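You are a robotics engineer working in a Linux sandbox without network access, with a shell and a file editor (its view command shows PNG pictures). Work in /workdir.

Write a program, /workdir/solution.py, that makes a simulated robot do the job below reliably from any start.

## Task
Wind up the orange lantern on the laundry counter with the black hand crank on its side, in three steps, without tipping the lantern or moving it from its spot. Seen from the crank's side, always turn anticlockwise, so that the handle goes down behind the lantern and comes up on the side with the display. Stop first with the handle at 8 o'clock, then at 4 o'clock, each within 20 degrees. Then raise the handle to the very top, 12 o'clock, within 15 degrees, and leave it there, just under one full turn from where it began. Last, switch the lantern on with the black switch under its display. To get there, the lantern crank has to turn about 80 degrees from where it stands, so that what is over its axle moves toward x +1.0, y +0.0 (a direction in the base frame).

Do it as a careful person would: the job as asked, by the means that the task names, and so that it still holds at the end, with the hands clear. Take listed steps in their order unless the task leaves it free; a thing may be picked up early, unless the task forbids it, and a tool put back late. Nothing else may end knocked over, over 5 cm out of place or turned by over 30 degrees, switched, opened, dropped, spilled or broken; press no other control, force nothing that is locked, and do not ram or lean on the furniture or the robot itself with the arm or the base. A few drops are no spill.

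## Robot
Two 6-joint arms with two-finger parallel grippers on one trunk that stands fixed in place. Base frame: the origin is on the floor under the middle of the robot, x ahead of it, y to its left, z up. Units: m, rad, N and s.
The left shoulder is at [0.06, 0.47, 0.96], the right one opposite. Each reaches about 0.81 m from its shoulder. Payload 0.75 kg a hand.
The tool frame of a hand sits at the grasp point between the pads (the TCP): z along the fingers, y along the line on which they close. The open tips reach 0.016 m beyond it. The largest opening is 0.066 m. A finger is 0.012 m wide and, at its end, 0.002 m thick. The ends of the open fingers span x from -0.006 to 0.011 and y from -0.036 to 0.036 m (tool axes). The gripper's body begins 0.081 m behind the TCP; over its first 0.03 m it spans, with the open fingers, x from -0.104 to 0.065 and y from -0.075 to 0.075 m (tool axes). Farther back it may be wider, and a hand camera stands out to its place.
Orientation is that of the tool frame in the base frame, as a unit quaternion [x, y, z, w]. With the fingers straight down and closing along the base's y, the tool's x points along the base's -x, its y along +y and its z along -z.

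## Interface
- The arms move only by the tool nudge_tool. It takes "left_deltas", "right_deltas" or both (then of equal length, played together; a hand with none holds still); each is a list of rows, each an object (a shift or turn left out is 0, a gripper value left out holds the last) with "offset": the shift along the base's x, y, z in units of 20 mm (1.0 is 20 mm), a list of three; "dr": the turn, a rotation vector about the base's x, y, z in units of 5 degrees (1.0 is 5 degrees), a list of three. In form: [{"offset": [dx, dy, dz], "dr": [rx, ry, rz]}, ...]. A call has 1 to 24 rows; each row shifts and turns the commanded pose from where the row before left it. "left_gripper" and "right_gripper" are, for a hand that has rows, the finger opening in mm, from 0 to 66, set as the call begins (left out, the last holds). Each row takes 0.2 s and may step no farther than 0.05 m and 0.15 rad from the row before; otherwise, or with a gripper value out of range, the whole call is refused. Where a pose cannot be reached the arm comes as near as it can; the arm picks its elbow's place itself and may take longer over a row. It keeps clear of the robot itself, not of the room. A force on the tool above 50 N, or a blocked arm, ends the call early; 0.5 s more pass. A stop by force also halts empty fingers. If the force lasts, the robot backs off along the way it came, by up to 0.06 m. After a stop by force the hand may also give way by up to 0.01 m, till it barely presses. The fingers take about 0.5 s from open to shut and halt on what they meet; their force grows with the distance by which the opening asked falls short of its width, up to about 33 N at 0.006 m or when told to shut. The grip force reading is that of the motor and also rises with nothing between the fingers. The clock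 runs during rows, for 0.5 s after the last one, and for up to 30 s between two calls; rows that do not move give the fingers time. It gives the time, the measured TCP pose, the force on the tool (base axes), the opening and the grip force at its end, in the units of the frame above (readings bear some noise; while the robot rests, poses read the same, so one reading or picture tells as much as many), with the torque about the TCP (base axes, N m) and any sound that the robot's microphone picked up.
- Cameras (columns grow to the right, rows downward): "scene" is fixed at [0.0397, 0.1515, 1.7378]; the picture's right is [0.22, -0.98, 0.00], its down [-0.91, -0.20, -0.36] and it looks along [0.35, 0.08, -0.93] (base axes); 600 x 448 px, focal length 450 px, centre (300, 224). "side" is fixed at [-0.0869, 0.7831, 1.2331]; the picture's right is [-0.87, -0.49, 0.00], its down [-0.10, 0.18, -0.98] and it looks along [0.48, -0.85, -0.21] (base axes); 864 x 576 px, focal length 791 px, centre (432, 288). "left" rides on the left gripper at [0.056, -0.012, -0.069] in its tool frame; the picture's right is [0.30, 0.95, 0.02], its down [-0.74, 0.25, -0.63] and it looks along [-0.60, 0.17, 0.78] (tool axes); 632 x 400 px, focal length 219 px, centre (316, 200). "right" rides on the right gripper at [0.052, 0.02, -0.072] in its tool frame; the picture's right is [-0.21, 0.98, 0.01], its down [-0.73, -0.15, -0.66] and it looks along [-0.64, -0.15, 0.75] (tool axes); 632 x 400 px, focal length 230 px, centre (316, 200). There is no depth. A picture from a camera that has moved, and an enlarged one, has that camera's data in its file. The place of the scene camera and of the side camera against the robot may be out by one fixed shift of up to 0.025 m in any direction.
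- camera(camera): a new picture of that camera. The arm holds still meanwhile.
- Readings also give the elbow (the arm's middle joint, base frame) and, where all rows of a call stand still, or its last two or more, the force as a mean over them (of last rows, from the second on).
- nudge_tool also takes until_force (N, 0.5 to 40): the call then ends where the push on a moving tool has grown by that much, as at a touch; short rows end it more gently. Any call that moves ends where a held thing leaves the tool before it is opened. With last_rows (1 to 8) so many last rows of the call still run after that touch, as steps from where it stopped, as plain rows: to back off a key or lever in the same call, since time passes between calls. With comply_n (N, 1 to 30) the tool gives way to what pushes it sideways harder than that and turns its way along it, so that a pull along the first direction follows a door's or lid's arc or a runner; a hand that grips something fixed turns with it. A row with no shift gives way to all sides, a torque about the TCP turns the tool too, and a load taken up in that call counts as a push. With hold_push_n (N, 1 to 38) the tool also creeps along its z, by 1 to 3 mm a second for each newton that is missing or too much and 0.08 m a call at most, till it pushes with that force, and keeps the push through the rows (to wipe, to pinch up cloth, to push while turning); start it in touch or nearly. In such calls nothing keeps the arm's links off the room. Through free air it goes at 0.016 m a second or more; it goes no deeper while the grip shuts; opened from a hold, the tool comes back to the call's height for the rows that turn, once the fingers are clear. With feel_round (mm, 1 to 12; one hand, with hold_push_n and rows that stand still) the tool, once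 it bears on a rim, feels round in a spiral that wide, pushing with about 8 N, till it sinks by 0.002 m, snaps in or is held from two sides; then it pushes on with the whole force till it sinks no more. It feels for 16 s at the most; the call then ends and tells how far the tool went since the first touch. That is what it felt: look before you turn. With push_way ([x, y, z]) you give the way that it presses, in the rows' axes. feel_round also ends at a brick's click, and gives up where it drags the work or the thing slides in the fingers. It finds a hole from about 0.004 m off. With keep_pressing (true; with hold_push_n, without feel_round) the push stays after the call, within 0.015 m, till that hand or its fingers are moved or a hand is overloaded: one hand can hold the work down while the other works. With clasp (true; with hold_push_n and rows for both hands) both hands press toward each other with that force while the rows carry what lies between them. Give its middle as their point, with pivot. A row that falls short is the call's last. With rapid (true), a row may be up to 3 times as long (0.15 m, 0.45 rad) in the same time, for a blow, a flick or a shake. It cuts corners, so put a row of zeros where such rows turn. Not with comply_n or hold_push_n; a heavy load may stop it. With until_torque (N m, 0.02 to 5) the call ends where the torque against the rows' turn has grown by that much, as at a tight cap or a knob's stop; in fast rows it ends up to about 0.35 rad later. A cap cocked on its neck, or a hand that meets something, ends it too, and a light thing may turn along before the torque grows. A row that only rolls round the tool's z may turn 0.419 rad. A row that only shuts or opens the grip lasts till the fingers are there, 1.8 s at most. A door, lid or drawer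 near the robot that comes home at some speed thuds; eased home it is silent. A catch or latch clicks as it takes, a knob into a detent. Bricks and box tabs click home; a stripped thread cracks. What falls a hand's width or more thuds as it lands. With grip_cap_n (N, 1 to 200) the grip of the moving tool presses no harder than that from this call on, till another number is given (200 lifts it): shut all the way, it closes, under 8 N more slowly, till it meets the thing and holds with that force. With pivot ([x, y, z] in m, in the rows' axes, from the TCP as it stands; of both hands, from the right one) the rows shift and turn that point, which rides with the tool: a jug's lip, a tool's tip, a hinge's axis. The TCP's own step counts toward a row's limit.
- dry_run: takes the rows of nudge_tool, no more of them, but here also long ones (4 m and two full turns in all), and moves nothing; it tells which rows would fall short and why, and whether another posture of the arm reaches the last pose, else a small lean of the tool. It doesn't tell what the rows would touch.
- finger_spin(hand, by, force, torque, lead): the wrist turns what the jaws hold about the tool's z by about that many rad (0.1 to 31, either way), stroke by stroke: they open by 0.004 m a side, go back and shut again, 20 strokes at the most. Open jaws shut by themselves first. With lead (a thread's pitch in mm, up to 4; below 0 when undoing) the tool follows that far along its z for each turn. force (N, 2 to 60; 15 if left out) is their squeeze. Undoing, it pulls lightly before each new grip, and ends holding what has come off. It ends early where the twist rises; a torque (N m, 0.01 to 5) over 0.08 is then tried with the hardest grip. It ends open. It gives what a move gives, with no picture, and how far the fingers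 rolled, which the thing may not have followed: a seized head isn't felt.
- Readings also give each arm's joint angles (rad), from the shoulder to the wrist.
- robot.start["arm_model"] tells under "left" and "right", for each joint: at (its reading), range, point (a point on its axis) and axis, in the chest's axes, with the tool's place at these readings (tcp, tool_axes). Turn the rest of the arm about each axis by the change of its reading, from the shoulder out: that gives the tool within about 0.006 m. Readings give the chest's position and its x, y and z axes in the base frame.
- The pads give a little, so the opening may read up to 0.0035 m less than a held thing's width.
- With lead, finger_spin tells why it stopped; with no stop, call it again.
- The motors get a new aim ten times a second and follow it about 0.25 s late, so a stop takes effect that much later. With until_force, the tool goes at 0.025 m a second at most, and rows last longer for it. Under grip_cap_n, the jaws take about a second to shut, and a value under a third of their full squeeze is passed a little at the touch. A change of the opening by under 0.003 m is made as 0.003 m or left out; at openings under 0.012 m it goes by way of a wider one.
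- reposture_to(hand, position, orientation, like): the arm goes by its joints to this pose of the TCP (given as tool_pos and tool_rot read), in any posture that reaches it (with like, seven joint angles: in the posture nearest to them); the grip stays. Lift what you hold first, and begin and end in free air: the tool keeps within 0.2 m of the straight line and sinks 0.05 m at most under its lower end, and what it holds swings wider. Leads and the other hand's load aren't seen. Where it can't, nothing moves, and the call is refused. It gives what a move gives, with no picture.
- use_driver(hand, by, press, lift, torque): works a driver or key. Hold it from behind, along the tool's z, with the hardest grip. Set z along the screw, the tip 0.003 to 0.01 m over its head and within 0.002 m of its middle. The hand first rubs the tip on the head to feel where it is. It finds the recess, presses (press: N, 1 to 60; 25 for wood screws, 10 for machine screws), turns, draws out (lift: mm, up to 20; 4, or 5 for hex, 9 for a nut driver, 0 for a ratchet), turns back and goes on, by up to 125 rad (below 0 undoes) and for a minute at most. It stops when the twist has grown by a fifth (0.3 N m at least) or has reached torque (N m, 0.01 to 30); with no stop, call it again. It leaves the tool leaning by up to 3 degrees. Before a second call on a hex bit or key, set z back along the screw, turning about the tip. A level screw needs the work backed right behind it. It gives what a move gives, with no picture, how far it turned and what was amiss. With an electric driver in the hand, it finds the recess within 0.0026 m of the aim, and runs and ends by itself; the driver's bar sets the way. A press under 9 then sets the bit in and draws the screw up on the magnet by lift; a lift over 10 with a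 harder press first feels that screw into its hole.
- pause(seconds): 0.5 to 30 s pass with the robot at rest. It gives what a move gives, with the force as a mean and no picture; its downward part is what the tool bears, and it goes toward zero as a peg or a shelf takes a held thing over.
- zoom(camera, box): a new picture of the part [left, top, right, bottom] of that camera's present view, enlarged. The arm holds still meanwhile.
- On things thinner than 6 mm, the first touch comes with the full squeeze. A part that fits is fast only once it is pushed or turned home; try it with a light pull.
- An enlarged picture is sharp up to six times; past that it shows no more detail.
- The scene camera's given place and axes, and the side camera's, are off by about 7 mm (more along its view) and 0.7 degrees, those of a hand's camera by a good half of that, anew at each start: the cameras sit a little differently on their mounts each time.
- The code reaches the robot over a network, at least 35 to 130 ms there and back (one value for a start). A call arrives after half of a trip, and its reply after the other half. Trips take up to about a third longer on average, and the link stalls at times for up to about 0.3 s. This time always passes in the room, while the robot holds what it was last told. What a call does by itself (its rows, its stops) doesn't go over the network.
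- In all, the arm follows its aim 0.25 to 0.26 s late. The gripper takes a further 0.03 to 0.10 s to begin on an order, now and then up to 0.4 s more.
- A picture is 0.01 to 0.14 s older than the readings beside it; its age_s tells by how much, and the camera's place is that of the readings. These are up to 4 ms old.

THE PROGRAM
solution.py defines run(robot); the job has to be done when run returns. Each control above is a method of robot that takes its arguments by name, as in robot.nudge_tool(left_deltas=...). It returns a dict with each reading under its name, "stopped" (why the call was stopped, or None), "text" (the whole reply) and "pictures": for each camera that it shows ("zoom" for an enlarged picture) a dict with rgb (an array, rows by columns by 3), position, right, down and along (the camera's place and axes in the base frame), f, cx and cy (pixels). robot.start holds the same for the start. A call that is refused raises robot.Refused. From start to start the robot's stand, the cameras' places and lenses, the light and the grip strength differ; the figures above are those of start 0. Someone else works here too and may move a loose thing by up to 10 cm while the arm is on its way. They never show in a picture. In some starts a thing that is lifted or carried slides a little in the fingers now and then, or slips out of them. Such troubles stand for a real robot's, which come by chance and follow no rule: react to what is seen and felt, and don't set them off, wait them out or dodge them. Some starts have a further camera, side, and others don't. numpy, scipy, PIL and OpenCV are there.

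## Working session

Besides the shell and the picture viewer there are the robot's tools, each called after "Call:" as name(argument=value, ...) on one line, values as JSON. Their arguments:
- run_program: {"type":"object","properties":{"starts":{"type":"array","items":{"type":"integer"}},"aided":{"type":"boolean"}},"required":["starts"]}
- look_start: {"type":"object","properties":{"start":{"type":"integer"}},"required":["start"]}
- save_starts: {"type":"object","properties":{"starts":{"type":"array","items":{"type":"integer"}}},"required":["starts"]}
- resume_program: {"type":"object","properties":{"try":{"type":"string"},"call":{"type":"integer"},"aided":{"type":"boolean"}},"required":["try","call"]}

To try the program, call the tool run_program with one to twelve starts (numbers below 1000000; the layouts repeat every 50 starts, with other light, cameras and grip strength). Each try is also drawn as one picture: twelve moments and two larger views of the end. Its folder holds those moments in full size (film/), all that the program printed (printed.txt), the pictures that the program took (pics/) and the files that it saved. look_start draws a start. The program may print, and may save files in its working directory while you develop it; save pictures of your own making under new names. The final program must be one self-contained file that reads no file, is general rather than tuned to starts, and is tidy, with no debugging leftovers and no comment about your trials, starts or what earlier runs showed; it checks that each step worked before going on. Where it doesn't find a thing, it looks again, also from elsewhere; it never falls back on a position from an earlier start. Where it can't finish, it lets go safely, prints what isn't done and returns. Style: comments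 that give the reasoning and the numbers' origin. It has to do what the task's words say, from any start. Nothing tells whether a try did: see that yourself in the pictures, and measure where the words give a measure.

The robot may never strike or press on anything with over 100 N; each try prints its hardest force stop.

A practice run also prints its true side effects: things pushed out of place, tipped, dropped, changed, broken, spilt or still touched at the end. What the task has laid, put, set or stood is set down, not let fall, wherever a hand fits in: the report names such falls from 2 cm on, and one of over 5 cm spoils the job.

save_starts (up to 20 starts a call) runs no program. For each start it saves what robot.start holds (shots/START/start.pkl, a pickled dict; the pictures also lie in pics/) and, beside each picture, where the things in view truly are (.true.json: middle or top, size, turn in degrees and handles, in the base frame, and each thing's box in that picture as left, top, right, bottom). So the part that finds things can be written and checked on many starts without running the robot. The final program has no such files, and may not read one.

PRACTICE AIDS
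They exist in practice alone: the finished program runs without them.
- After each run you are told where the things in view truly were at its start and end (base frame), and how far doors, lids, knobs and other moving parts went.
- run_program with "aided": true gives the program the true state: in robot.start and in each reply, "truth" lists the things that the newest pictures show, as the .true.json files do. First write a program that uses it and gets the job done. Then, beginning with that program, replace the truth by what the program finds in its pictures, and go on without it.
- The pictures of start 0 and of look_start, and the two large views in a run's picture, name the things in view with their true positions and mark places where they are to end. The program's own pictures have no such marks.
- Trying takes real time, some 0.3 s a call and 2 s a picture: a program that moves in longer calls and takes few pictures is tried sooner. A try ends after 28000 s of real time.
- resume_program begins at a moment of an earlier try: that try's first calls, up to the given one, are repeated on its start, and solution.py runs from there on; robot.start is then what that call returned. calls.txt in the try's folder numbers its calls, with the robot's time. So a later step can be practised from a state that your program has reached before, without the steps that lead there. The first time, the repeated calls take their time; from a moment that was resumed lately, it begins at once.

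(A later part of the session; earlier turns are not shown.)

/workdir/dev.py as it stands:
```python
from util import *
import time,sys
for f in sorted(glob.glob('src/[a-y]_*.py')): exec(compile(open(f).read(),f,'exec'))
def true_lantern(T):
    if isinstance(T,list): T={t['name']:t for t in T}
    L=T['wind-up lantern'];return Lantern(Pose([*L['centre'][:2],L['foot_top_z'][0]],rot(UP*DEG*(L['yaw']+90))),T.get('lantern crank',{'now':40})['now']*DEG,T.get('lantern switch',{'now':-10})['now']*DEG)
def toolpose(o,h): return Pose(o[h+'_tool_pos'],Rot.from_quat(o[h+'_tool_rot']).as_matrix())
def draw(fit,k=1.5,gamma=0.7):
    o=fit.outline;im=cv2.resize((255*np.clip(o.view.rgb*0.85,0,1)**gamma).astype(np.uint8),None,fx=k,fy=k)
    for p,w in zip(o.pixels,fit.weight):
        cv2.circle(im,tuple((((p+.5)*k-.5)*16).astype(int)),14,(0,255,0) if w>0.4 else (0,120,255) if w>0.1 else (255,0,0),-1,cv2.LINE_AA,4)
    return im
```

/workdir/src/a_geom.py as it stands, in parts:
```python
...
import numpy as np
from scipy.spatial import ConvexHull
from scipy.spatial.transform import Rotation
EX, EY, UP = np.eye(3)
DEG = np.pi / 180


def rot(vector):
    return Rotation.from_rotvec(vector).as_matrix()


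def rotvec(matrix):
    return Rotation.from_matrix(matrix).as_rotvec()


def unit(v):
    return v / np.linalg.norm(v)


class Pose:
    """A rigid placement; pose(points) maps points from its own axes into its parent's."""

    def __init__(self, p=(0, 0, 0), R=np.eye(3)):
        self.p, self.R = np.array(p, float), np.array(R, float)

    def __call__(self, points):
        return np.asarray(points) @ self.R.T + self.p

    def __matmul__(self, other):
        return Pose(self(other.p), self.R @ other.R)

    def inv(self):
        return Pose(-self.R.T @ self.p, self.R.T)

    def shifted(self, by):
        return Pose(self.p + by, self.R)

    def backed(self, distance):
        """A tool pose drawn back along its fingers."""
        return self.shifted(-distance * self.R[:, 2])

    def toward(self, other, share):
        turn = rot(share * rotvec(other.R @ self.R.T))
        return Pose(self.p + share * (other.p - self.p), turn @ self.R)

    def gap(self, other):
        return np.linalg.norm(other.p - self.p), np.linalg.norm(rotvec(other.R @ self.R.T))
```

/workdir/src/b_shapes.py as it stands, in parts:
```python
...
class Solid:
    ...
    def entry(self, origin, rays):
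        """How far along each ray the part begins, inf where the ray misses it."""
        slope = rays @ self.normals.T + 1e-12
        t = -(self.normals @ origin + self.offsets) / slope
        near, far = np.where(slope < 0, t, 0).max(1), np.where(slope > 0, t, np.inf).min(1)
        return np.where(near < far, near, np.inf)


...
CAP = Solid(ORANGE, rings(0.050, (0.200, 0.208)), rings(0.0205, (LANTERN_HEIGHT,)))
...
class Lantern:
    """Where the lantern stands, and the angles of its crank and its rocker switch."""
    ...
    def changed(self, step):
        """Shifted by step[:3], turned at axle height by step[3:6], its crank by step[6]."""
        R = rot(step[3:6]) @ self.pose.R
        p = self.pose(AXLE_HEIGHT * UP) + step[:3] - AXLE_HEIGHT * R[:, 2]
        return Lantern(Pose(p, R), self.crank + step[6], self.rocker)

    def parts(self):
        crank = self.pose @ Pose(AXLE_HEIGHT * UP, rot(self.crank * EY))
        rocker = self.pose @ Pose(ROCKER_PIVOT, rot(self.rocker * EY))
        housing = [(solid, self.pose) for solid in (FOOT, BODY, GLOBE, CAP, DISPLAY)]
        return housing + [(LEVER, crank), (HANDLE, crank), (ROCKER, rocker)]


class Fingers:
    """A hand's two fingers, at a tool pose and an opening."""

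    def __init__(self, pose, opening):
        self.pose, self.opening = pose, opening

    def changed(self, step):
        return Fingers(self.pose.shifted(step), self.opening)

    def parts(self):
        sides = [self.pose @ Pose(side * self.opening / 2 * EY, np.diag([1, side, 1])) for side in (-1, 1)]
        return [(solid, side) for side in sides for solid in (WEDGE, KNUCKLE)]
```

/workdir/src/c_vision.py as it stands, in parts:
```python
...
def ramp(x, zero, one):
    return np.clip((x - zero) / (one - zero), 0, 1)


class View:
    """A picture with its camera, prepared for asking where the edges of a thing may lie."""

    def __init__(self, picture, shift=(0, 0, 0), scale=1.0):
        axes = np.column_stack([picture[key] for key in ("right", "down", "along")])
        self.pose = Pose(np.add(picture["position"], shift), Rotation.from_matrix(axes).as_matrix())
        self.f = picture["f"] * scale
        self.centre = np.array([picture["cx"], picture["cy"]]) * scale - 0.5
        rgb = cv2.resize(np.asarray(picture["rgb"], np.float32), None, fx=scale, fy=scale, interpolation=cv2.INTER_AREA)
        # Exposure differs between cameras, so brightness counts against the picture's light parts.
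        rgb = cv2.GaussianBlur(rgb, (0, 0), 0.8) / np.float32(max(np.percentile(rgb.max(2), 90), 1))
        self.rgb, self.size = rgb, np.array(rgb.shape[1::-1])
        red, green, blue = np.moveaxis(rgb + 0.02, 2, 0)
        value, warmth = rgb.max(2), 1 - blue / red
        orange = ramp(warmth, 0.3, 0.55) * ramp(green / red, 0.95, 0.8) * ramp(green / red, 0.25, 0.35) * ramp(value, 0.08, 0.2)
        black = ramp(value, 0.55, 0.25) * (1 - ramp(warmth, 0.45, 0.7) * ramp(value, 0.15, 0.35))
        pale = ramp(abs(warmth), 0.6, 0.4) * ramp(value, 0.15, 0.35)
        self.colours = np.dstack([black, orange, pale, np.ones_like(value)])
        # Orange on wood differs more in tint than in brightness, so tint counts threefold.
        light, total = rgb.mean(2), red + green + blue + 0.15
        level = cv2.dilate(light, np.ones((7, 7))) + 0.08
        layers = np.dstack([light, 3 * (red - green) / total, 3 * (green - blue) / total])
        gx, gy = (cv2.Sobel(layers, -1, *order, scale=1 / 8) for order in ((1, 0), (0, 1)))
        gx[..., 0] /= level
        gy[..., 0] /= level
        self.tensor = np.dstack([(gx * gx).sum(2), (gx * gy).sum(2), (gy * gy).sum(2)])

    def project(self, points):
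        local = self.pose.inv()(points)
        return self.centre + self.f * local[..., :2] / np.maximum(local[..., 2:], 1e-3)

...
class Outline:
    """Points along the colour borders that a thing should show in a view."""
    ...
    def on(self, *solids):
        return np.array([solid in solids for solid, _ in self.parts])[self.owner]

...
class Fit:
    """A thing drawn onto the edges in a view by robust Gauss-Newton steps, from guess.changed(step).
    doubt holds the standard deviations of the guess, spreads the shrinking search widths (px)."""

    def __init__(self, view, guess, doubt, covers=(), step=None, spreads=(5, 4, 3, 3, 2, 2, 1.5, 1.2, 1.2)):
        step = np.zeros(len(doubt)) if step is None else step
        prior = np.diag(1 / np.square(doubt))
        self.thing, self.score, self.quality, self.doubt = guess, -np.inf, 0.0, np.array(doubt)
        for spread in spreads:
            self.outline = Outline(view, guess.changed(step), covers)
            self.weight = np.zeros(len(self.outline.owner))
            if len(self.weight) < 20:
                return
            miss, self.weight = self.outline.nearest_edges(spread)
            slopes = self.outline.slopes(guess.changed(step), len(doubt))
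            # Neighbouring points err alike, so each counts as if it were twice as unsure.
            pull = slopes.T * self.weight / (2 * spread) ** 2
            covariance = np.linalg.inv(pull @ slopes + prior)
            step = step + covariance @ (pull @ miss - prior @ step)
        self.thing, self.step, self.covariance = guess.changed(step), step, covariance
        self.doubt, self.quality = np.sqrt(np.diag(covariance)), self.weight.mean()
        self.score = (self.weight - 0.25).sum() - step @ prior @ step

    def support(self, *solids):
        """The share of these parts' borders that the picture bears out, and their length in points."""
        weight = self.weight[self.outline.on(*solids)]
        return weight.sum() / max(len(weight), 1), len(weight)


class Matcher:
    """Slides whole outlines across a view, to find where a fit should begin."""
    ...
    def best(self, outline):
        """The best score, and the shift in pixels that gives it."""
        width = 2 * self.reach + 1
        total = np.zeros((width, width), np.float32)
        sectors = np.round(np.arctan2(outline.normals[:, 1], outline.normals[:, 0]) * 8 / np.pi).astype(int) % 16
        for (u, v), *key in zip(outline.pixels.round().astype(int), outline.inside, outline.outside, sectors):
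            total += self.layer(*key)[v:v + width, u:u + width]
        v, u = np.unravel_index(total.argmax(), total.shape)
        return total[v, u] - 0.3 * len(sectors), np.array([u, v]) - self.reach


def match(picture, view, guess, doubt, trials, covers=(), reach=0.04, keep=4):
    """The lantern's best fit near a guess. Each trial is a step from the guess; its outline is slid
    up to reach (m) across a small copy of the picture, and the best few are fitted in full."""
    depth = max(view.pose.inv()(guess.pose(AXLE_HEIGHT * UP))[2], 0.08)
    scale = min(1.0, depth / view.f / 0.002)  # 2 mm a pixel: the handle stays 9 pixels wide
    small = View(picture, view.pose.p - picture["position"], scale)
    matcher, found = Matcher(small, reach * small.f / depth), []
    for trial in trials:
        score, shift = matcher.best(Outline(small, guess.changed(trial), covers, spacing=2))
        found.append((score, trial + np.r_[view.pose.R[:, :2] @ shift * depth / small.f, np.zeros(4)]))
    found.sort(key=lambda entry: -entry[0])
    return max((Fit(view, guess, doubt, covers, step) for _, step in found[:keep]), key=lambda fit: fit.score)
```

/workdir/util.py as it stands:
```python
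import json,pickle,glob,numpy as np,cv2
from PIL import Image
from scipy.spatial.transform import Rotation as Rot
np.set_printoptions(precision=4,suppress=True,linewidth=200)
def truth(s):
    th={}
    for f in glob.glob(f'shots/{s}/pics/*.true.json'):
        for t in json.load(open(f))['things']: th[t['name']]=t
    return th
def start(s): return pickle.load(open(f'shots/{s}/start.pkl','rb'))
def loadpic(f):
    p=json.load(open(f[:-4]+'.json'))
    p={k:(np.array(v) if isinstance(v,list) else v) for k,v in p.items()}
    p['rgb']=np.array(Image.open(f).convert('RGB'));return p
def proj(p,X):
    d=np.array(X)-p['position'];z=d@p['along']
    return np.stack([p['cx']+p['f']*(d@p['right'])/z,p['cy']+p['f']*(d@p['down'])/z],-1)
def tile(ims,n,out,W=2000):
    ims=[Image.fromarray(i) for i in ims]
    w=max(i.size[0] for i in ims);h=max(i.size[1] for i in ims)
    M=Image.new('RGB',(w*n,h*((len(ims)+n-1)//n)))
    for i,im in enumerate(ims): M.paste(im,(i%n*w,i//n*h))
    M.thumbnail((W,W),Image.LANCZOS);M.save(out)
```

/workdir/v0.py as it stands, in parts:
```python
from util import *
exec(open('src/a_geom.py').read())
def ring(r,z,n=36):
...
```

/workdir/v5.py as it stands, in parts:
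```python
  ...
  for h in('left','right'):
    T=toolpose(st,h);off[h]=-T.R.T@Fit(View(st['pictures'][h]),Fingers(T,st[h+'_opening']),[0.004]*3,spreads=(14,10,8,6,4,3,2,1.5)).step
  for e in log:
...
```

```bash
cd /workdir && cat shots/1/pics/000_left.json; echo; python - <<'E'
s=open('src/c_vision.py').read()
s=s.replace('''    doubt holds the standard deviations of the guess, spreads the shrinking search widths (px)."""''','''    doubt is the covariance of the guess; spreads are the shrinking search widths, in pixels."""''')
s=s.replace("prior = np.diag(1 / np.square(doubt))","prior = np.linalg.inv(doubt)")
s=s.replace("self.thing, self.score, self.quality, self.doubt = guess, -np.inf, 0.0, np.array(doubt)","self.thing, self.step, self.score, self.quality = guess, step, -np.inf, 0.0")
s=s.replace("self.doubt, self.quality = np.sqrt(np.diag(covariance)), self.weight.mean()","self.quality = self.weight.mean()")
open('src/c_vision.py','w').write(s)
s=open('src/a_geom.py').read()
s=s.replace('''class Pose:''','''def variances(*deviations):
    return np.diag(np.square(np.hstack(deviations)))


class Trouble(Exception):
    """A step could not be done."""


class Pose:''')
open('src/a_geom.py','w').write(s)
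E
cat > src/d_arm.py <<'E'


# ---------------------------------------------------------------- arms

class Chain:
    """An arm as waist, shoulder and elbow with a ball wrist; its sizes come from the arm model."""

    def __init__(self, start, hand, tool):
        model = start["arm_model"][hand]
        joints = [0, 1, 3, 4, 5, 6]  # the model's third joint is fixed
        shoulder, elbow, wrist = np.array(model["point"])[[1, 3, 5]]
        self.lengths = np.linalg.norm(np.diff([shoulder, elbow, wrist, model["tcp"]], axis=0), axis=1)
        self.shoulder = start["chest position"] + shoulder @ np.array(start["chest axes"])
        self.limits = np.array(model["range"])[joints]
        # Here shoulder and elbow count from the straight arm, which is not where they read zero.
        self.limits[1:3] += (self.angles(tool) - np.array(model["at"])[joints])[1:3, None]

    def spare_reach(self, tool):
        return self.lengths[:2].sum() - np.linalg.norm(tool.backed(self.lengths[2]).p - self.shoulder)

    def angles(self, tool):
        upper, fore, hand = self.lengths
        wrist = tool.backed(hand).p - self.shoulder
        waist = np.arctan2(wrist[1], wrist[0])
        elbow = np.arccos(np.clip((wrist @ wrist - upper ** 2 - fore ** 2) / (2 * upper * fore), -1, 1))
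        shoulder = np.arctan2(np.hypot(*wrist[:2]), wrist[2]) - np.arctan2(fore * np.sin(elbow), upper + fore * np.cos(elbow))
        R = (rot(waist * UP) @ rot((shoulder + elbow) * EY)).T @ tool.R
        return np.array([waist, shoulder, elbow, np.arctan2(R[1, 2], R[0, 2]),
                         np.arccos(np.clip(R[2, 2], -1, 1)), np.arctan2(R[2, 1], -R[2, 0])])

    def frames(self, angles):
        """Each joint's frame, and last the tool's."""
        frames, (upper, fore, hand) = [Pose(self.shoulder)], self.lengths
        for angle, axis, length in zip(angles, (UP, EY, EY, UP, EY, UP), (0, 0, upper, fore, 0, 0)):
            frames.append(frames[-1] @ Pose(length * UP, rot(angle * axis)))
        return frames[1:] + [frames[-1] @ Pose(hand * UP)]

    def tool(self, angles):
        return self.frames(angles)[-1]


class Arm:
    """One arm, moved in true poses. error is what the pictures tell about its readings: six joint
    offsets, then the tool's shift and turn twice over (a lasting part and the play of the moment)."""

    def __init__(self, robot, hand):
        self.robot, self.hand, self.reply = robot, hand, robot.start
        self.reading = self.aim = self.read()
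        self.chain = Chain(robot.start, hand, self.reading)
        self.error = np.zeros(18)
        # Friction leaves each joint short of its aim, by an amount that depends on the way it last
        # turned: row 0 after turning back, row 1 after turning on. Each free move measures it anew.
        self.lag = np.array([[0, 0.030, 0.006, 0, 0.02, 0], [-0.01, 0, -0.016, 0, 0.02, 0]])
        self.way = np.zeros(6, int)

    def read(self):
        return Pose(self.reply[self.hand + "_tool_pos"], Rotation.from_quat(self.reply[self.hand + "_tool_rot"]).as_matrix())

    @property
    def opening(self):
        return self.reply[self.hand + "_opening"]

    @staticmethod
    def mount(error):
        return Pose(error[6:9] + error[12:15], rot(error[9:12] + error[15:]))

    def pose(self, change=0):
        error = self.error + change
        return self.chain.tool(self.chain.angles(self.reading) + error[:6]) @ self.mount(error)

    def angles_to_read(self, pose):
        return self.chain.angles(pose @ self.mount(self.error).inv()) - self.error[:6]

    def send(self, aims, **options):
        """Commands one row for each aim. False where the robot ended the move by itself."""
        for first in range(0, len(aims), 24):
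            rows = []
            for aim in aims[first:first + 24]:
                rows.append({"offset": ((aim.p - self.aim.p) / 0.02).tolist(),
                             "dr": (rotvec(aim.R @ self.aim.R.T) / (5 * DEG)).tolist()})
                self.aim = aim
            self.reply = self.robot.nudge_tool(**{self.hand + "_deltas": rows}, **options)
            self.reading = self.read()
            if self.reply["stopped"] or any(words in self.reply["text"] for words in ("now the measured", "out of reach")):
                self.aim = self.reading
                return False
        return True

    def grip(self, opening, rows=3):
        self.send([self.aim] * rows, **{self.hand + "_gripper": 1000 * opening})

    def follow(self, path, speed=0.1, free=True):
        """Moves through true poses at up to speed (m/s), each joint aimed ahead by its friction."""
        aims, before = [self.aim], self.chain.angles(self.reading)
        for pose in path:
            angles = self.angles_to_read(pose)
            turning = abs(angles - before) > 0.004
            self.way, before = np.where(turning, angles > before, self.way), np.where(turning, angles, before)
            last, aim = aims[-1], self.chain.tool(angles - self.lag[self.way, range(6)])
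            shift, turn = last.gap(aim)
            count = int(max(shift / (0.2 * speed), turn / min(0.14, 2 * speed))) + 1
            aims += [last.toward(aim, (k + 1) / count) for k in range(count)]
        if not self.send(aims[1:] + aims[-1:]):
            return False
        if free:
            lag = np.clip(self.chain.angles(self.reading) - self.chain.angles(self.aim), -0.08, 0.08)
            self.lag[self.way, range(6)] = lag
            self.lag[:, 3:] = lag[3:]  # the wrist sags by weight, whichever way it came
        return True

    def settle(self, pose, within=0.003):
        """Short corrections in free air until the tool is at the pose."""
        for _ in range(5):
            shift, turn = self.pose().gap(pose)
            if shift < within and turn < 2 * DEG:
                return
            self.follow([pose], speed=0.06)
E
cat > src/e_belief.py <<'E'


# ---------------------------------------------------------------- knowing where things are

class Belief:
    """A Kalman filter over the lantern's place and the errors of the arms and the fixed cameras.
    The readings put a hand up to 25 mm wrong, by an amount that changes as the wrist turns;
    a few pictures of the lantern from different postures bring that down to a millimetre or two."""

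    PLAY = variances([0.0015] * 3, [0.6 * DEG] * 3)
    UNSEEN = variances(0.04, 0.04, 0.02, 0.1 * DEG, 0.1 * DEG, 15 * DEG, 15 * DEG)

    def __init__(self, robot, arms):
        self.robot, self.arms, self.lantern = robot, arms, None
        # The sizes of these errors are those that the robot's description gives.
        arm = block_diag(variances(np.array([1.5, 1.5, 2, 2.5, 2.5, 2.5]) * DEG, [0.004] * 3, [DEG] * 3), self.PLAY)
        self.doubt = block_diag(self.UNSEEN, arm, arm)
        self.slots = {"left": slice(7, 25), "right": slice(25, 43)}
        self.brackets, self.lens_shifts, self.finger_quality = {}, {}, {}
        for hand, arm in arms.items():
            picture = robot.start["pictures"][hand]
            self.brackets[hand] = arm.reading.inv() @ View(picture).pose
            self.lens_shifts[hand], self.finger_quality[hand] = np.zeros(3), 0.3
            self.place_lens(arm, picture)

    def place_lens(self, arm, picture):
        """A hand's camera sits some millimetres off its given place; its open fingers show how."""
        fit = Fit(View(picture), Fingers(arm.reading, arm.opening), variances([0.004] * 3), spreads=(14, 10, 8, 6, 4, 3, 2, 1.5))
        if fit.quality > self.finger_quality[arm.hand]:
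            self.lens_shifts[arm.hand], self.finger_quality[arm.hand] = -arm.reading.R.T @ fit.step, fit.quality

    def loosen(self, shift=0.0, yaw=0.0, crank=0.0):
        """Allows for the lantern and its crank having moved by about that much."""
        self.doubt[:7, :7] += variances(shift, shift, 0, 0, 0, yaw, crank)

    def survey(self, camera):
        """Looks for the lantern anywhere in reach with a fixed camera."""
        picture = self.robot.camera(camera=camera)["pictures"][camera]
        view = View(picture)
        # Where the search begins: at a worktop's usual height, the crank 80 degrees before 8 o'clock.
        old = self.lantern or Lantern(Pose([0, 0, 0.88]), STOPS[0] - 80 * DEG)
        guess = Lantern(Pose([0.45, 0, old.pose.p[2]]), old.crank, old.rocker)
        anywhere = self.UNSEEN + variances(1, 1, 0, 0, 0, 10, 0)
        places = [np.r_[x, y, np.zeros(5)] for x in np.arange(-0.2, 0.31, 0.1) for y in np.arange(-0.4, 0.51, 0.1)]
        for rough in match(view, guess, anywhere, places, reach=0.06, keep=6)[:3]:
            middle = rough.thing.pose(LANTERN_HEIGHT / 2 * UP)
            half = view.size / view.size[1] * min(0.17 * view.f / np.linalg.norm(middle - view.pose.p), view.size[1] / 2)
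            centre = np.clip(view.project(middle), half, view.size - half)
            box = [int(edge) for edge in np.r_[centre - half, centre + half]]
            close = View(self.robot.zoom(camera=camera, box=box)["pictures"]["zoom"])
            turns = [np.r_[np.zeros(5), yaw, 0] for yaw in np.arange(-180, 180, 12) * DEG]
            fit = match(close, Lantern(rough.thing.pose, old.crank, old.rocker), anywhere, turns, reach=0.03, keep=6)[0]
            if fit.quality > 0.35:
                self.lantern = fit.thing
                # A fixed camera's own place is out by up to 25 mm.
                self.doubt[:7], self.doubt[:, :7] = 0, 0
                self.doubt[:7, :7] = fit.covariance + variances([0.018] * 3, 0, 0, 3 * DEG, 5 * DEG)
                return fit
        return None

    def look(self, arm, learn=True, reach=None):
        """Finds the lantern with a hand's camera, near where it is believed to be. None if it is not."""
        picture = self.robot.camera(camera=arm.hand)["pictures"][arm.hand]
        slot, bracket = self.slots[arm.hand], self.brackets[arm.hand]
        view = View(picture)
        arm.reading = view.pose @ bracket.inv()
        if arm.opening > 0.06:
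            self.place_lens(arm, picture)
        # Half of the play is taken to be new since the last picture.
        play = slice(slot.stop - 6, slot.stop)
        arm.error[12:] *= 0.5
        self.doubt[play] *= 0.5
        self.doubt[:, play] *= 0.5
        self.doubt[play, play] += 0.75 * self.PLAY
        tool = arm.pose()
        view.pose = tool @ bracket.shifted(self.lens_shifts[arm.hand])

        # An error of the arm shows as the opposite move of the lantern.
        axle = self.lantern.pose(AXLE_HEIGHT * UP)
        effect = np.eye(7, len(self.doubt))
        for column, change in enumerate(1e-5 * np.eye(18), slot.start):
            move = arm.pose(change) @ tool.inv()
            effect[:6, column] = -np.r_[move(axle) - axle, rotvec(move.R)] / 1e-5
        doubt = effect @ self.doubt @ effect.T

        sight = unit(axle - view.pose.p)
        ways = np.r_[sight, np.zeros(4)], np.r_[np.zeros(3), sight, 0], np.eye(7)[5], np.eye(7)[6]
        steps = [way * np.sqrt(way @ doubt @ way) for way in ways]
        trials = [k * steps[0] + other for k in (-2, -1, 0, 1, 2) for other in [0] + [s * step for step in steps[1:] for s in (-1.3, 1.3)]]
        reach = reach or 0.015 + 2.5 * np.sqrt(np.diag(doubt)[:3].max())
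        covers = [part for each in self.arms.values() for part in Fingers(each.pose(), each.opening).parts()]
        fit = match(view, self.lantern, doubt, trials, covers, reach)[0]
        if fit.quality < 0.4 or len(fit.weight) < 60:
            return None
        if learn:
            gain = self.doubt @ effect.T @ np.linalg.inv(doubt)
            change = gain @ fit.step
            self.doubt -= gain @ (doubt - fit.covariance) @ gain.T
            self.lantern = self.lantern.changed(change[:7])
            for hand, each in self.arms.items():
                each.error += change[self.slots[hand]]
        return fit
E
python - <<'E'
s=open('/workdir/src/c_vision.py').read()
s=s.replace("def __init__(self, picture, shift=(0, 0, 0), scale=1.0):","def __init__(self, picture, scale=1.0):")
s=s.replace('''self.pose = Pose(np.add(picture["position"], shift), Rotation.from_matrix(axes).as_matrix())''','''self.picture, self.pose = picture, Pose(picture["position"], Rotation.from_matrix(axes).as_matrix())''')
i=s.index('def match(')
s=s[:i]+'''def match(view, guess, doubt, trials, covers=(), reach=0.04, keep=4):
    """Fits of the lantern near a guess, the best first. Each trial is a step from the guess; its
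    outline is slid up to reach (m) across a small copy of the view, and the best few are fitted in full."""
    depth = max(view.pose.inv()(guess.pose(AXLE_HEIGHT * UP))[2], 0.1)
    small = View(view.picture, min(1.0, depth / view.f / 0.002))  # 2 mm a pixel: the handle is 9 wide
    small.pose = view.pose
    matcher, found = Matcher(small, reach * small.f / depth), []
    for trial in trials:
        score, shift = matcher.best(Outline(small, guess.changed(trial), covers, spacing=2))
        found.append((score, trial + np.r_[view.pose.R[:, :2] @ shift * depth / small.f, np.zeros(4)]))
    found.sort(key=lambda entry: -entry[0])
    return sorted((Fit(view, guess, doubt, covers, step) for _, step in found[:keep]), key=lambda fit: -fit.score)
'''
open('/workdir/src/c_vision.py','w').write(s)
s=open('/workdir/src/a_geom.py').read()
s=s.replace("from scipy.spatial import","from scipy.linalg import block_diag\nfrom scipy.spatial import",1)
s=s.replace("DEG = np.pi / 180\n","""DEG = np.pi / 180

# 8, 4 and 12 o'clock as crank angles. The last is a little short of the top, where the crank's travel ends.
STOPS = 120 * DEG, 240 * DEG, 355 * DEG
""")
s=s.replace("    return Rotation.from_rotvec(vector).as_matrix()","    return cv2.Rodrigues(np.asarray(vector, float))[0]")
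open('/workdir/src/a_geom.py','w').write(s)
E
cat > v6.py <<'E'
from dev import *
class Fake:
    def __init__(s,n): s.start=start(n)
    def camera(s,camera): return s.start
    def zoom(s,camera,box):
        p=dict(s.start['pictures'][camera]);k=p['rgb'].shape[1]/(box[2]-box[0])
        p['rgb']=cv2.resize(p['rgb'][box[1]:box[3],box[0]:box[2]],None,fx=k,fy=k,interpolation=cv2.INTER_CUBIC);p['f']*=k;p['cx']=(p['cx']-box[0])*k;p['cy']=(p['cy']-box[1])*k
        return {'pictures':{'zoom':p}}
if __name__=='__main__':
  import dev
  m0=dev.match;last=[]
  def m(*a,**k): r=m0(*a,**k);last.append(r);return r
  dev.match=m
  for s in range(30):
    r=Fake(s);t=time.time();B=Belief(r,{h:Arm(r,h) for h in('left','right')});last.clear();f=B.survey('scene');L=true_lantern(truth(s))
    d=lambda f:'%s %.0f q%.2f s%.0f'%(((f.thing.pose.p-L.pose.p)*1000).round(),rotvec(f.thing.pose.R@L.pose.R.T)[2]/DEG,f.quality,f.score)
    print(s,d(last[0][0]),'|',d(last[1][0]),'%.0f %.1fs'%(last[1][0].thing.crank/DEG,time.time()-t),len(last))
E
python v6.py
```

```text
{"position": [0.3098, 0.2545, 1.1324], "right": [-0.2429, 0.965, 0.0996], "down": [0.7958, 0.1395, 0.5892], "along": [0.5547, 0.2223, -0.8018], "f": 208.6, "cx": 316.0, "cy": 200.0, "age_s": 0.017}
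0 [-19.   4.  -5.] 1 q0.66 s90 | [-18.   4.  -7.] 1 q0.53 s150 39 3.2s 2
1 [ 9. -1.  1.] -2 q0.58 s78 | [ 9. -1.  1.] -1 q0.56 s133 39 1.8s 2
2 [-15.   9.   4.] -90 q0.43 s30 | [-15.  10.   2.] -0 q0.48 s81 40 1.7s 2
3 [ 6. 18.  2.] 0 q0.47 s45 | [ 7. 18.  2.] 1 q0.38 s68 41 3.0s 2
4 [31.  3. 10.] -52 q0.31 s10 | [33.  4. 17.] -2 q0.48 s65 36 1.9s 2
5 [17. -6.  4.] -1 q0.55 s77 | [17. -6.  4.] -1 q0.54 s132 39 2.1s 2
6 [ 89. 260.   3.] 57 q0.06 s-9 | [ 96. 262.   2.] 66 q0.08 s-13 40 2.2s 4
7 [ 7.  0. -4.] -84 q0.42 s41 | [ 6.  0. -4.] -0 q0.52 s113 40 2.1s 2
8 [  -0. -344.   -1.] -70 q0.05 s-29 | [   0. -314.   -0.] 163 q0.03 s-51 40 2.9s 4
9 [-10.  -3.   6.] -0 q0.66 s107 | [-10.  -3.   5.] -0 q0.63 s176 39 2.0s 2
10 [  5. -20.  -2.] -4 q0.47 s53 | [  5. -20.  -2.] -1 q0.52 s108 40 2.0s 2
11 [ 2. -5.  2.] -1 q0.59 s73 | [ 3. -5.  1.] -1 q0.46 s113 39 2.8s 2
12 [-25.  12.   9.] 56 q0.32 s16 | [-26.  12.  10.] 0 q0.47 s71 41 1.9s 2
13 [ 5. -9. 16.] 74 q0.48 s52 | [ 5. -9. 18.] 0 q0.56 s136 40 1.8s 2
14 [ 7. 10. 17.] -0 q0.65 s109 | [ 7. 10. 18.] -0 q0.65 s190 40 2.0s 2
15 [18. 16.  9.] 1 q0.55 s52 | [17. 16. 14.] 0 q0.40 s67 41 3.6s 2
16 [-21.  -7.  10.] 0 q0.59 s96 | [-21.  -8.  10.] -0 q0.55 s150 37 2.6s 2
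17 [-115. -493.    0.] 42 q0.12 s-8 | [-117. -492.   -0.] 41 q0.07 s-34 45 3.8s 4
18 [-192.   53.   -6.] -53 q0.08 s-24 | [-180.   68.   -3.] -60 q0.13 s-26 28 3.5s 4
19 [-5.  2. -1.] 1 q0.60 s93 | [-5.  1. -1.] 0 q0.48 s132 40 2.9s 2
20 [18. -2.  3.] 50 q0.32 s12 | [18. -2.  2.] -1 q0.48 s65 40 1.9s 2
21 [-15.   0.   8.] -1 q0.55 s63 | [-15.   0.   8.] -1 q0.53 s103 40 2.0s 2
22 [ 16. -17.   5.] -44 q0.37 s35 | [ 15. -17.   6.] 0 q0.59 s173 40 2.3s 2
23 [-2. -6. 12.] 1 q0.59 s62 | [-1. -6. 12.] 0 q0.51 s131 40 3.4s 2
24 [-3.  6. 12.] 0 q0.44 s24 | [-3.  6. 13.] -1 q0.39 s39 37 2.1s 2
25 [-14. -10.   9.] -90 q0.57 s44 | [-14. -11.  10.] -0 q0.46 s91 39 2.9s 2
26 [ -4. -16.  11.] 84 q0.44 s41 | [ -4. -16.  11.] -0 q0.55 s131 38 1.7s 2
27 [ 49. 282. -10.] 54 q0.10 s-12 | [ 35. 278.  -7.] -27 q0.09 s-33 40 2.7s 4
28 [  34. -336.   -3.] 35 q0.05 s-19 | [  23. -340.   -4.] 155 q0.04 s-30 40 2.9s 4
29 [ -7.   5. -12.] -0 q0.65 s85 | [ -7.   5. -11.] -0 q0.57 s163 40 3.2s 2
```

```bash
cd /workdir && cat > v7.py <<'E'
from dev import *
ims=[];i2=[]
for s in (6,8,17,18,27,28,3,24):
    v=View(start(s)['pictures']['scene']);L=true_lantern(truth(s));f=match(v,L,Belief.UNSEEN,[np.zeros(7)])[0];print(s,f.quality,f.score)
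    c=(v.project(L.pose(0.11*UP))).astype(int);im=np.pad(draw(f,1.5,1),((150,150),(150,150),(0,0)));C=(c*1.5).astype(int)+150
    ims.append(im[C[1]-120:C[1]+120,C[0]-110:C[0]+110]);im=np.pad(cv2.resize((v.colours[...,[1,2,0]]*255).astype(np.uint8),None,fx=1.5,fy=1.5),((150,150),(150,150),(0,0)));i2.append(im[C[1]-120:C[1]+120,C[0]-110:C[0]+110])
tile(ims+i2,8,'pics/a.png')
E
python v7.py
```

```text
6 0.39308659071488006 27.79356402001197
8 0.4477640747103618 38.38182777612278
17 0.41668818159179405 21.28622290420413
18 0.6384670342501552 73.55990037081199
27 0.4278306160681698 34.463531625208226
28 0.5332402854320083 57.01852422493791
3 0.4705018613169184 44.92852318573948
24 0.4330463116092491 23.237431437284005
```

View /workdir/pics/a.png

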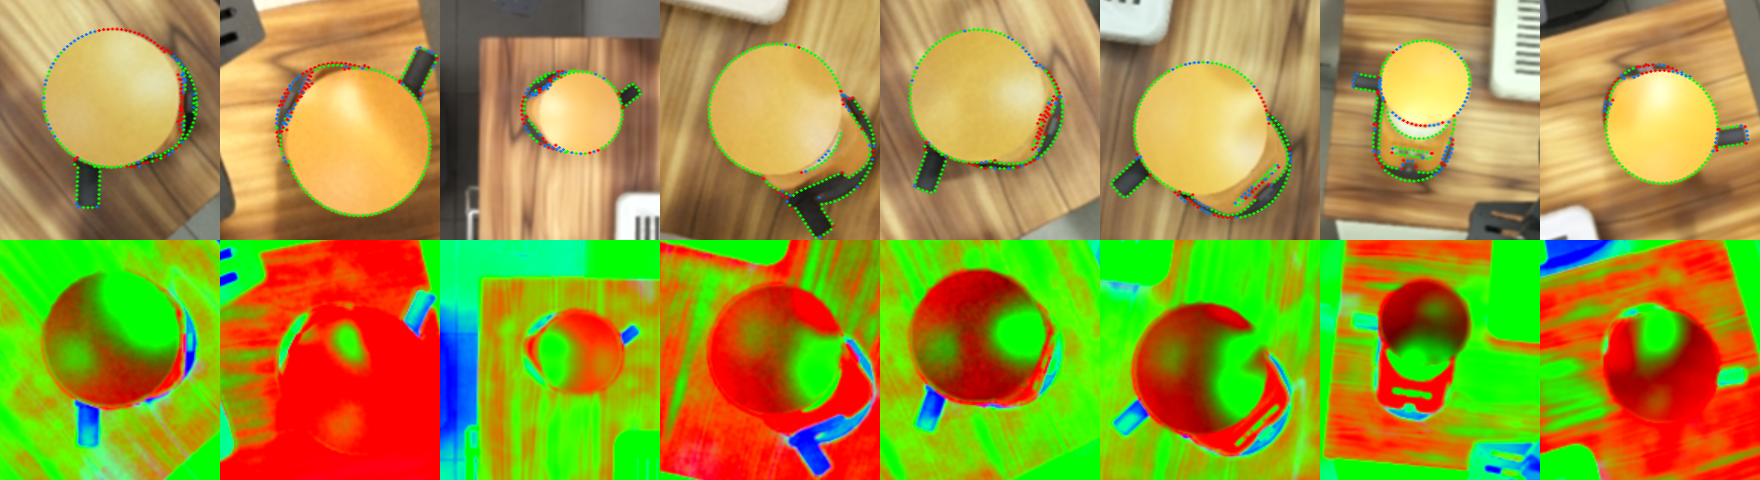

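```bash
cd /workdir && python - <<'E'
s=open('src/c_vision.py').read()
i=s.index("        orange = ramp(");j=s.index("        self.colours =")
s=s[:i]+'''        # Glare turns the orange into a pale yellow, so the brighter it is the less tint it needs.
        orange = ramp(warmth + 0.25 * ramp(value, 0.6, 1), 0.3, 0.5) * ramp(green / red, 1.05, 0.95) * ramp(value, 0.08, 0.2)
        black = ramp(value, 0.65, 0.35) * (1 - ramp(warmth, 0.45, 0.7) * ramp(value, 0.15, 0.35))
        pale = ramp(abs(warmth), 0.6, 0.4) * ramp(value, 0.15, 0.35)
'''+s[j:]
s=s.replace("total[v, u] - 0.3 * len(sectors)","total[v, u] - 0.15 * len(sectors)").replace("(self.weight - 0.25).sum()","(self.weight - 0.15).sum()")
open('src/c_vision.py','w').write(s)
s=open('src/b_shapes.py').read()
s=s.replace("return Lantern(Pose(p, R), self.crank","return type(self)(Pose(p, R), self.crank")
s=s.replace('''class Fingers:''','''class LanternCap(Lantern):
    """The lantern's cap alone, which looks the same whichever way the lantern faces."""

    def parts(self):
        return [(CAP, self.pose)]


class Fingers:''')
open('src/b_shapes.py','w').write(s)
s=open('src/e_belief.py').read()
s=s.replace("guess = Lantern(Pose([0.45","guess = LanternCap(Pose([0.45")
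open('src/e_belief.py','w').write(s)
E
python v6.py
```

```text
0 [-14.   5. -12.] -0 q0.77 s38 | [-18.   4.  -7.] 1 q0.53 s212 38 1.5s 2
1 [ 9. -1. -1.] 6 q0.70 s48 | [ 9. -1.  1.] -1 q0.61 s193 39 1.4s 2
2 [-16.   9.   8.] -44 q0.71 s55 | [-15.  10.   2.] -1 q0.58 s149 40 1.1s 2
3 [ 3. 18.  8.] 1 q0.78 s39 | [ 6. 18.  4.] 0 q0.53 s192 41 1.3s 2
4 [30.  1.  4.] -58 q0.73 s53 | [33.  4. 17.] -2 q0.50 s102 36 1.2s 2
5 [17. -7.  3.] 2 q0.77 s55 | [17. -6.  4.] -1 q0.60 s205 39 1.2s 2
6 [-19.  -6.   4.] 38 q0.79 s61 | [-21.  -6.   7.] -1 q0.54 s122 38 1.0s 2
7 [ 9. -0. -8.] -51 q0.78 s60 | [ 6.  0. -4.] -0 q0.55 s169 39 1.3s 2
8 [11.  8. 14.] -55 q0.76 s62 | [11.  8. 12.] -0 q0.48 s103 39 1.2s 2
9 [-8. -5.  1.] -6 q0.75 s53 | [-10.  -3.   5.] -0 q0.67 s241 39 1.3s 2
10 [  4. -20.  -0.] -45 q0.76 s58 | [  5. -20.  -1.] -1 q0.62 s194 40 1.2s 2
11 [ 4. -6. -0.] -19 q0.79 s39 | [ 3. -5.  1.] -1 q0.48 s173 39 1.3s 2
12 [-24.  11.   3.] 53 q0.75 s57 | [-26.  12.  10.] 0 q0.51 s117 41 1.1s 2
13 [ 4. -9. 16.] 49 q0.76 s56 | [ 6. -9. 17.] 0 q0.57 s184 40 1.2s 2
14 [ 7. 10. 18.] -1 q0.72 s51 | [ 7. 10. 18.] -0 q0.69 s254 40 1.3s 2
15 [17. 16. 11.] 11 q0.72 s33 | [17. 16. 15.] 0 q0.44 s132 41 1.2s 2
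16 [-18.  -8.   6.] -8 q0.80 s56 | [-21.  -8.  10.] -0 q0.56 s206 37 1.1s 2
17 [22. 14. 12.] 49 q0.72 s33 | [ 27.  14. -12.] -0 q0.48 s102 42 1.1s 2
18 [-19.  -2. -15.] -58 q0.75 s56 | [-21.  -1.  -9.] 1 q0.63 s169 39 1.0s 2
19 [-2.  2. -5.] 11 q0.74 s40 | [-6.  2. -1.] 0 q0.50 s204 40 1.1s 2
20 [18. -1.  6.] 57 q0.73 s59 | [17. -2.  3.] -1 q0.60 s127 40 1.0s 2
21 [-15.  -1.   6.] 4 q0.73 s53 | [-15.   0.   8.] -1 q0.62 s172 40 1.2s 2
22 [ 14. -17.   7.] -42 q0.78 s55 | [ 15. -17.   6.] 0 q0.60 s227 40 1.2s 2
23 [-1. -6. 12.] -1 q0.76 s34 | [-1. -6. 12.] 0 q0.53 s191 40 1.5s 2
24 [-3.  7. 13.] 7 q0.76 s48 | [-4.  6. 14.] -1 q0.54 s108 37 1.1s 2
25 [-12. -10.   4.] -64 q0.83 s42 | [-14. -11.  10.] -0 q0.50 s154 39 1.3s 2
26 [ -3. -18.   6.] 51 q0.73 s54 | [ -4. -16.  11.] -0 q0.65 s225 38 1.2s 2
27 [ -9. -13.  -3.] 53 q0.70 s52 | [ -8. -13.  -4.] 1 q0.56 s132 40 1.2s 2
28 [-10.  20.   4.] 32 q0.76 s56 | [-12.  20.   9.] 1 q0.66 s170 40 1.2s 2
29 [-11.   6.  -5.] -0 q0.78 s40 | [ -7.   5. -11.] -0 q0.58 s222 40 1.4s 2
```

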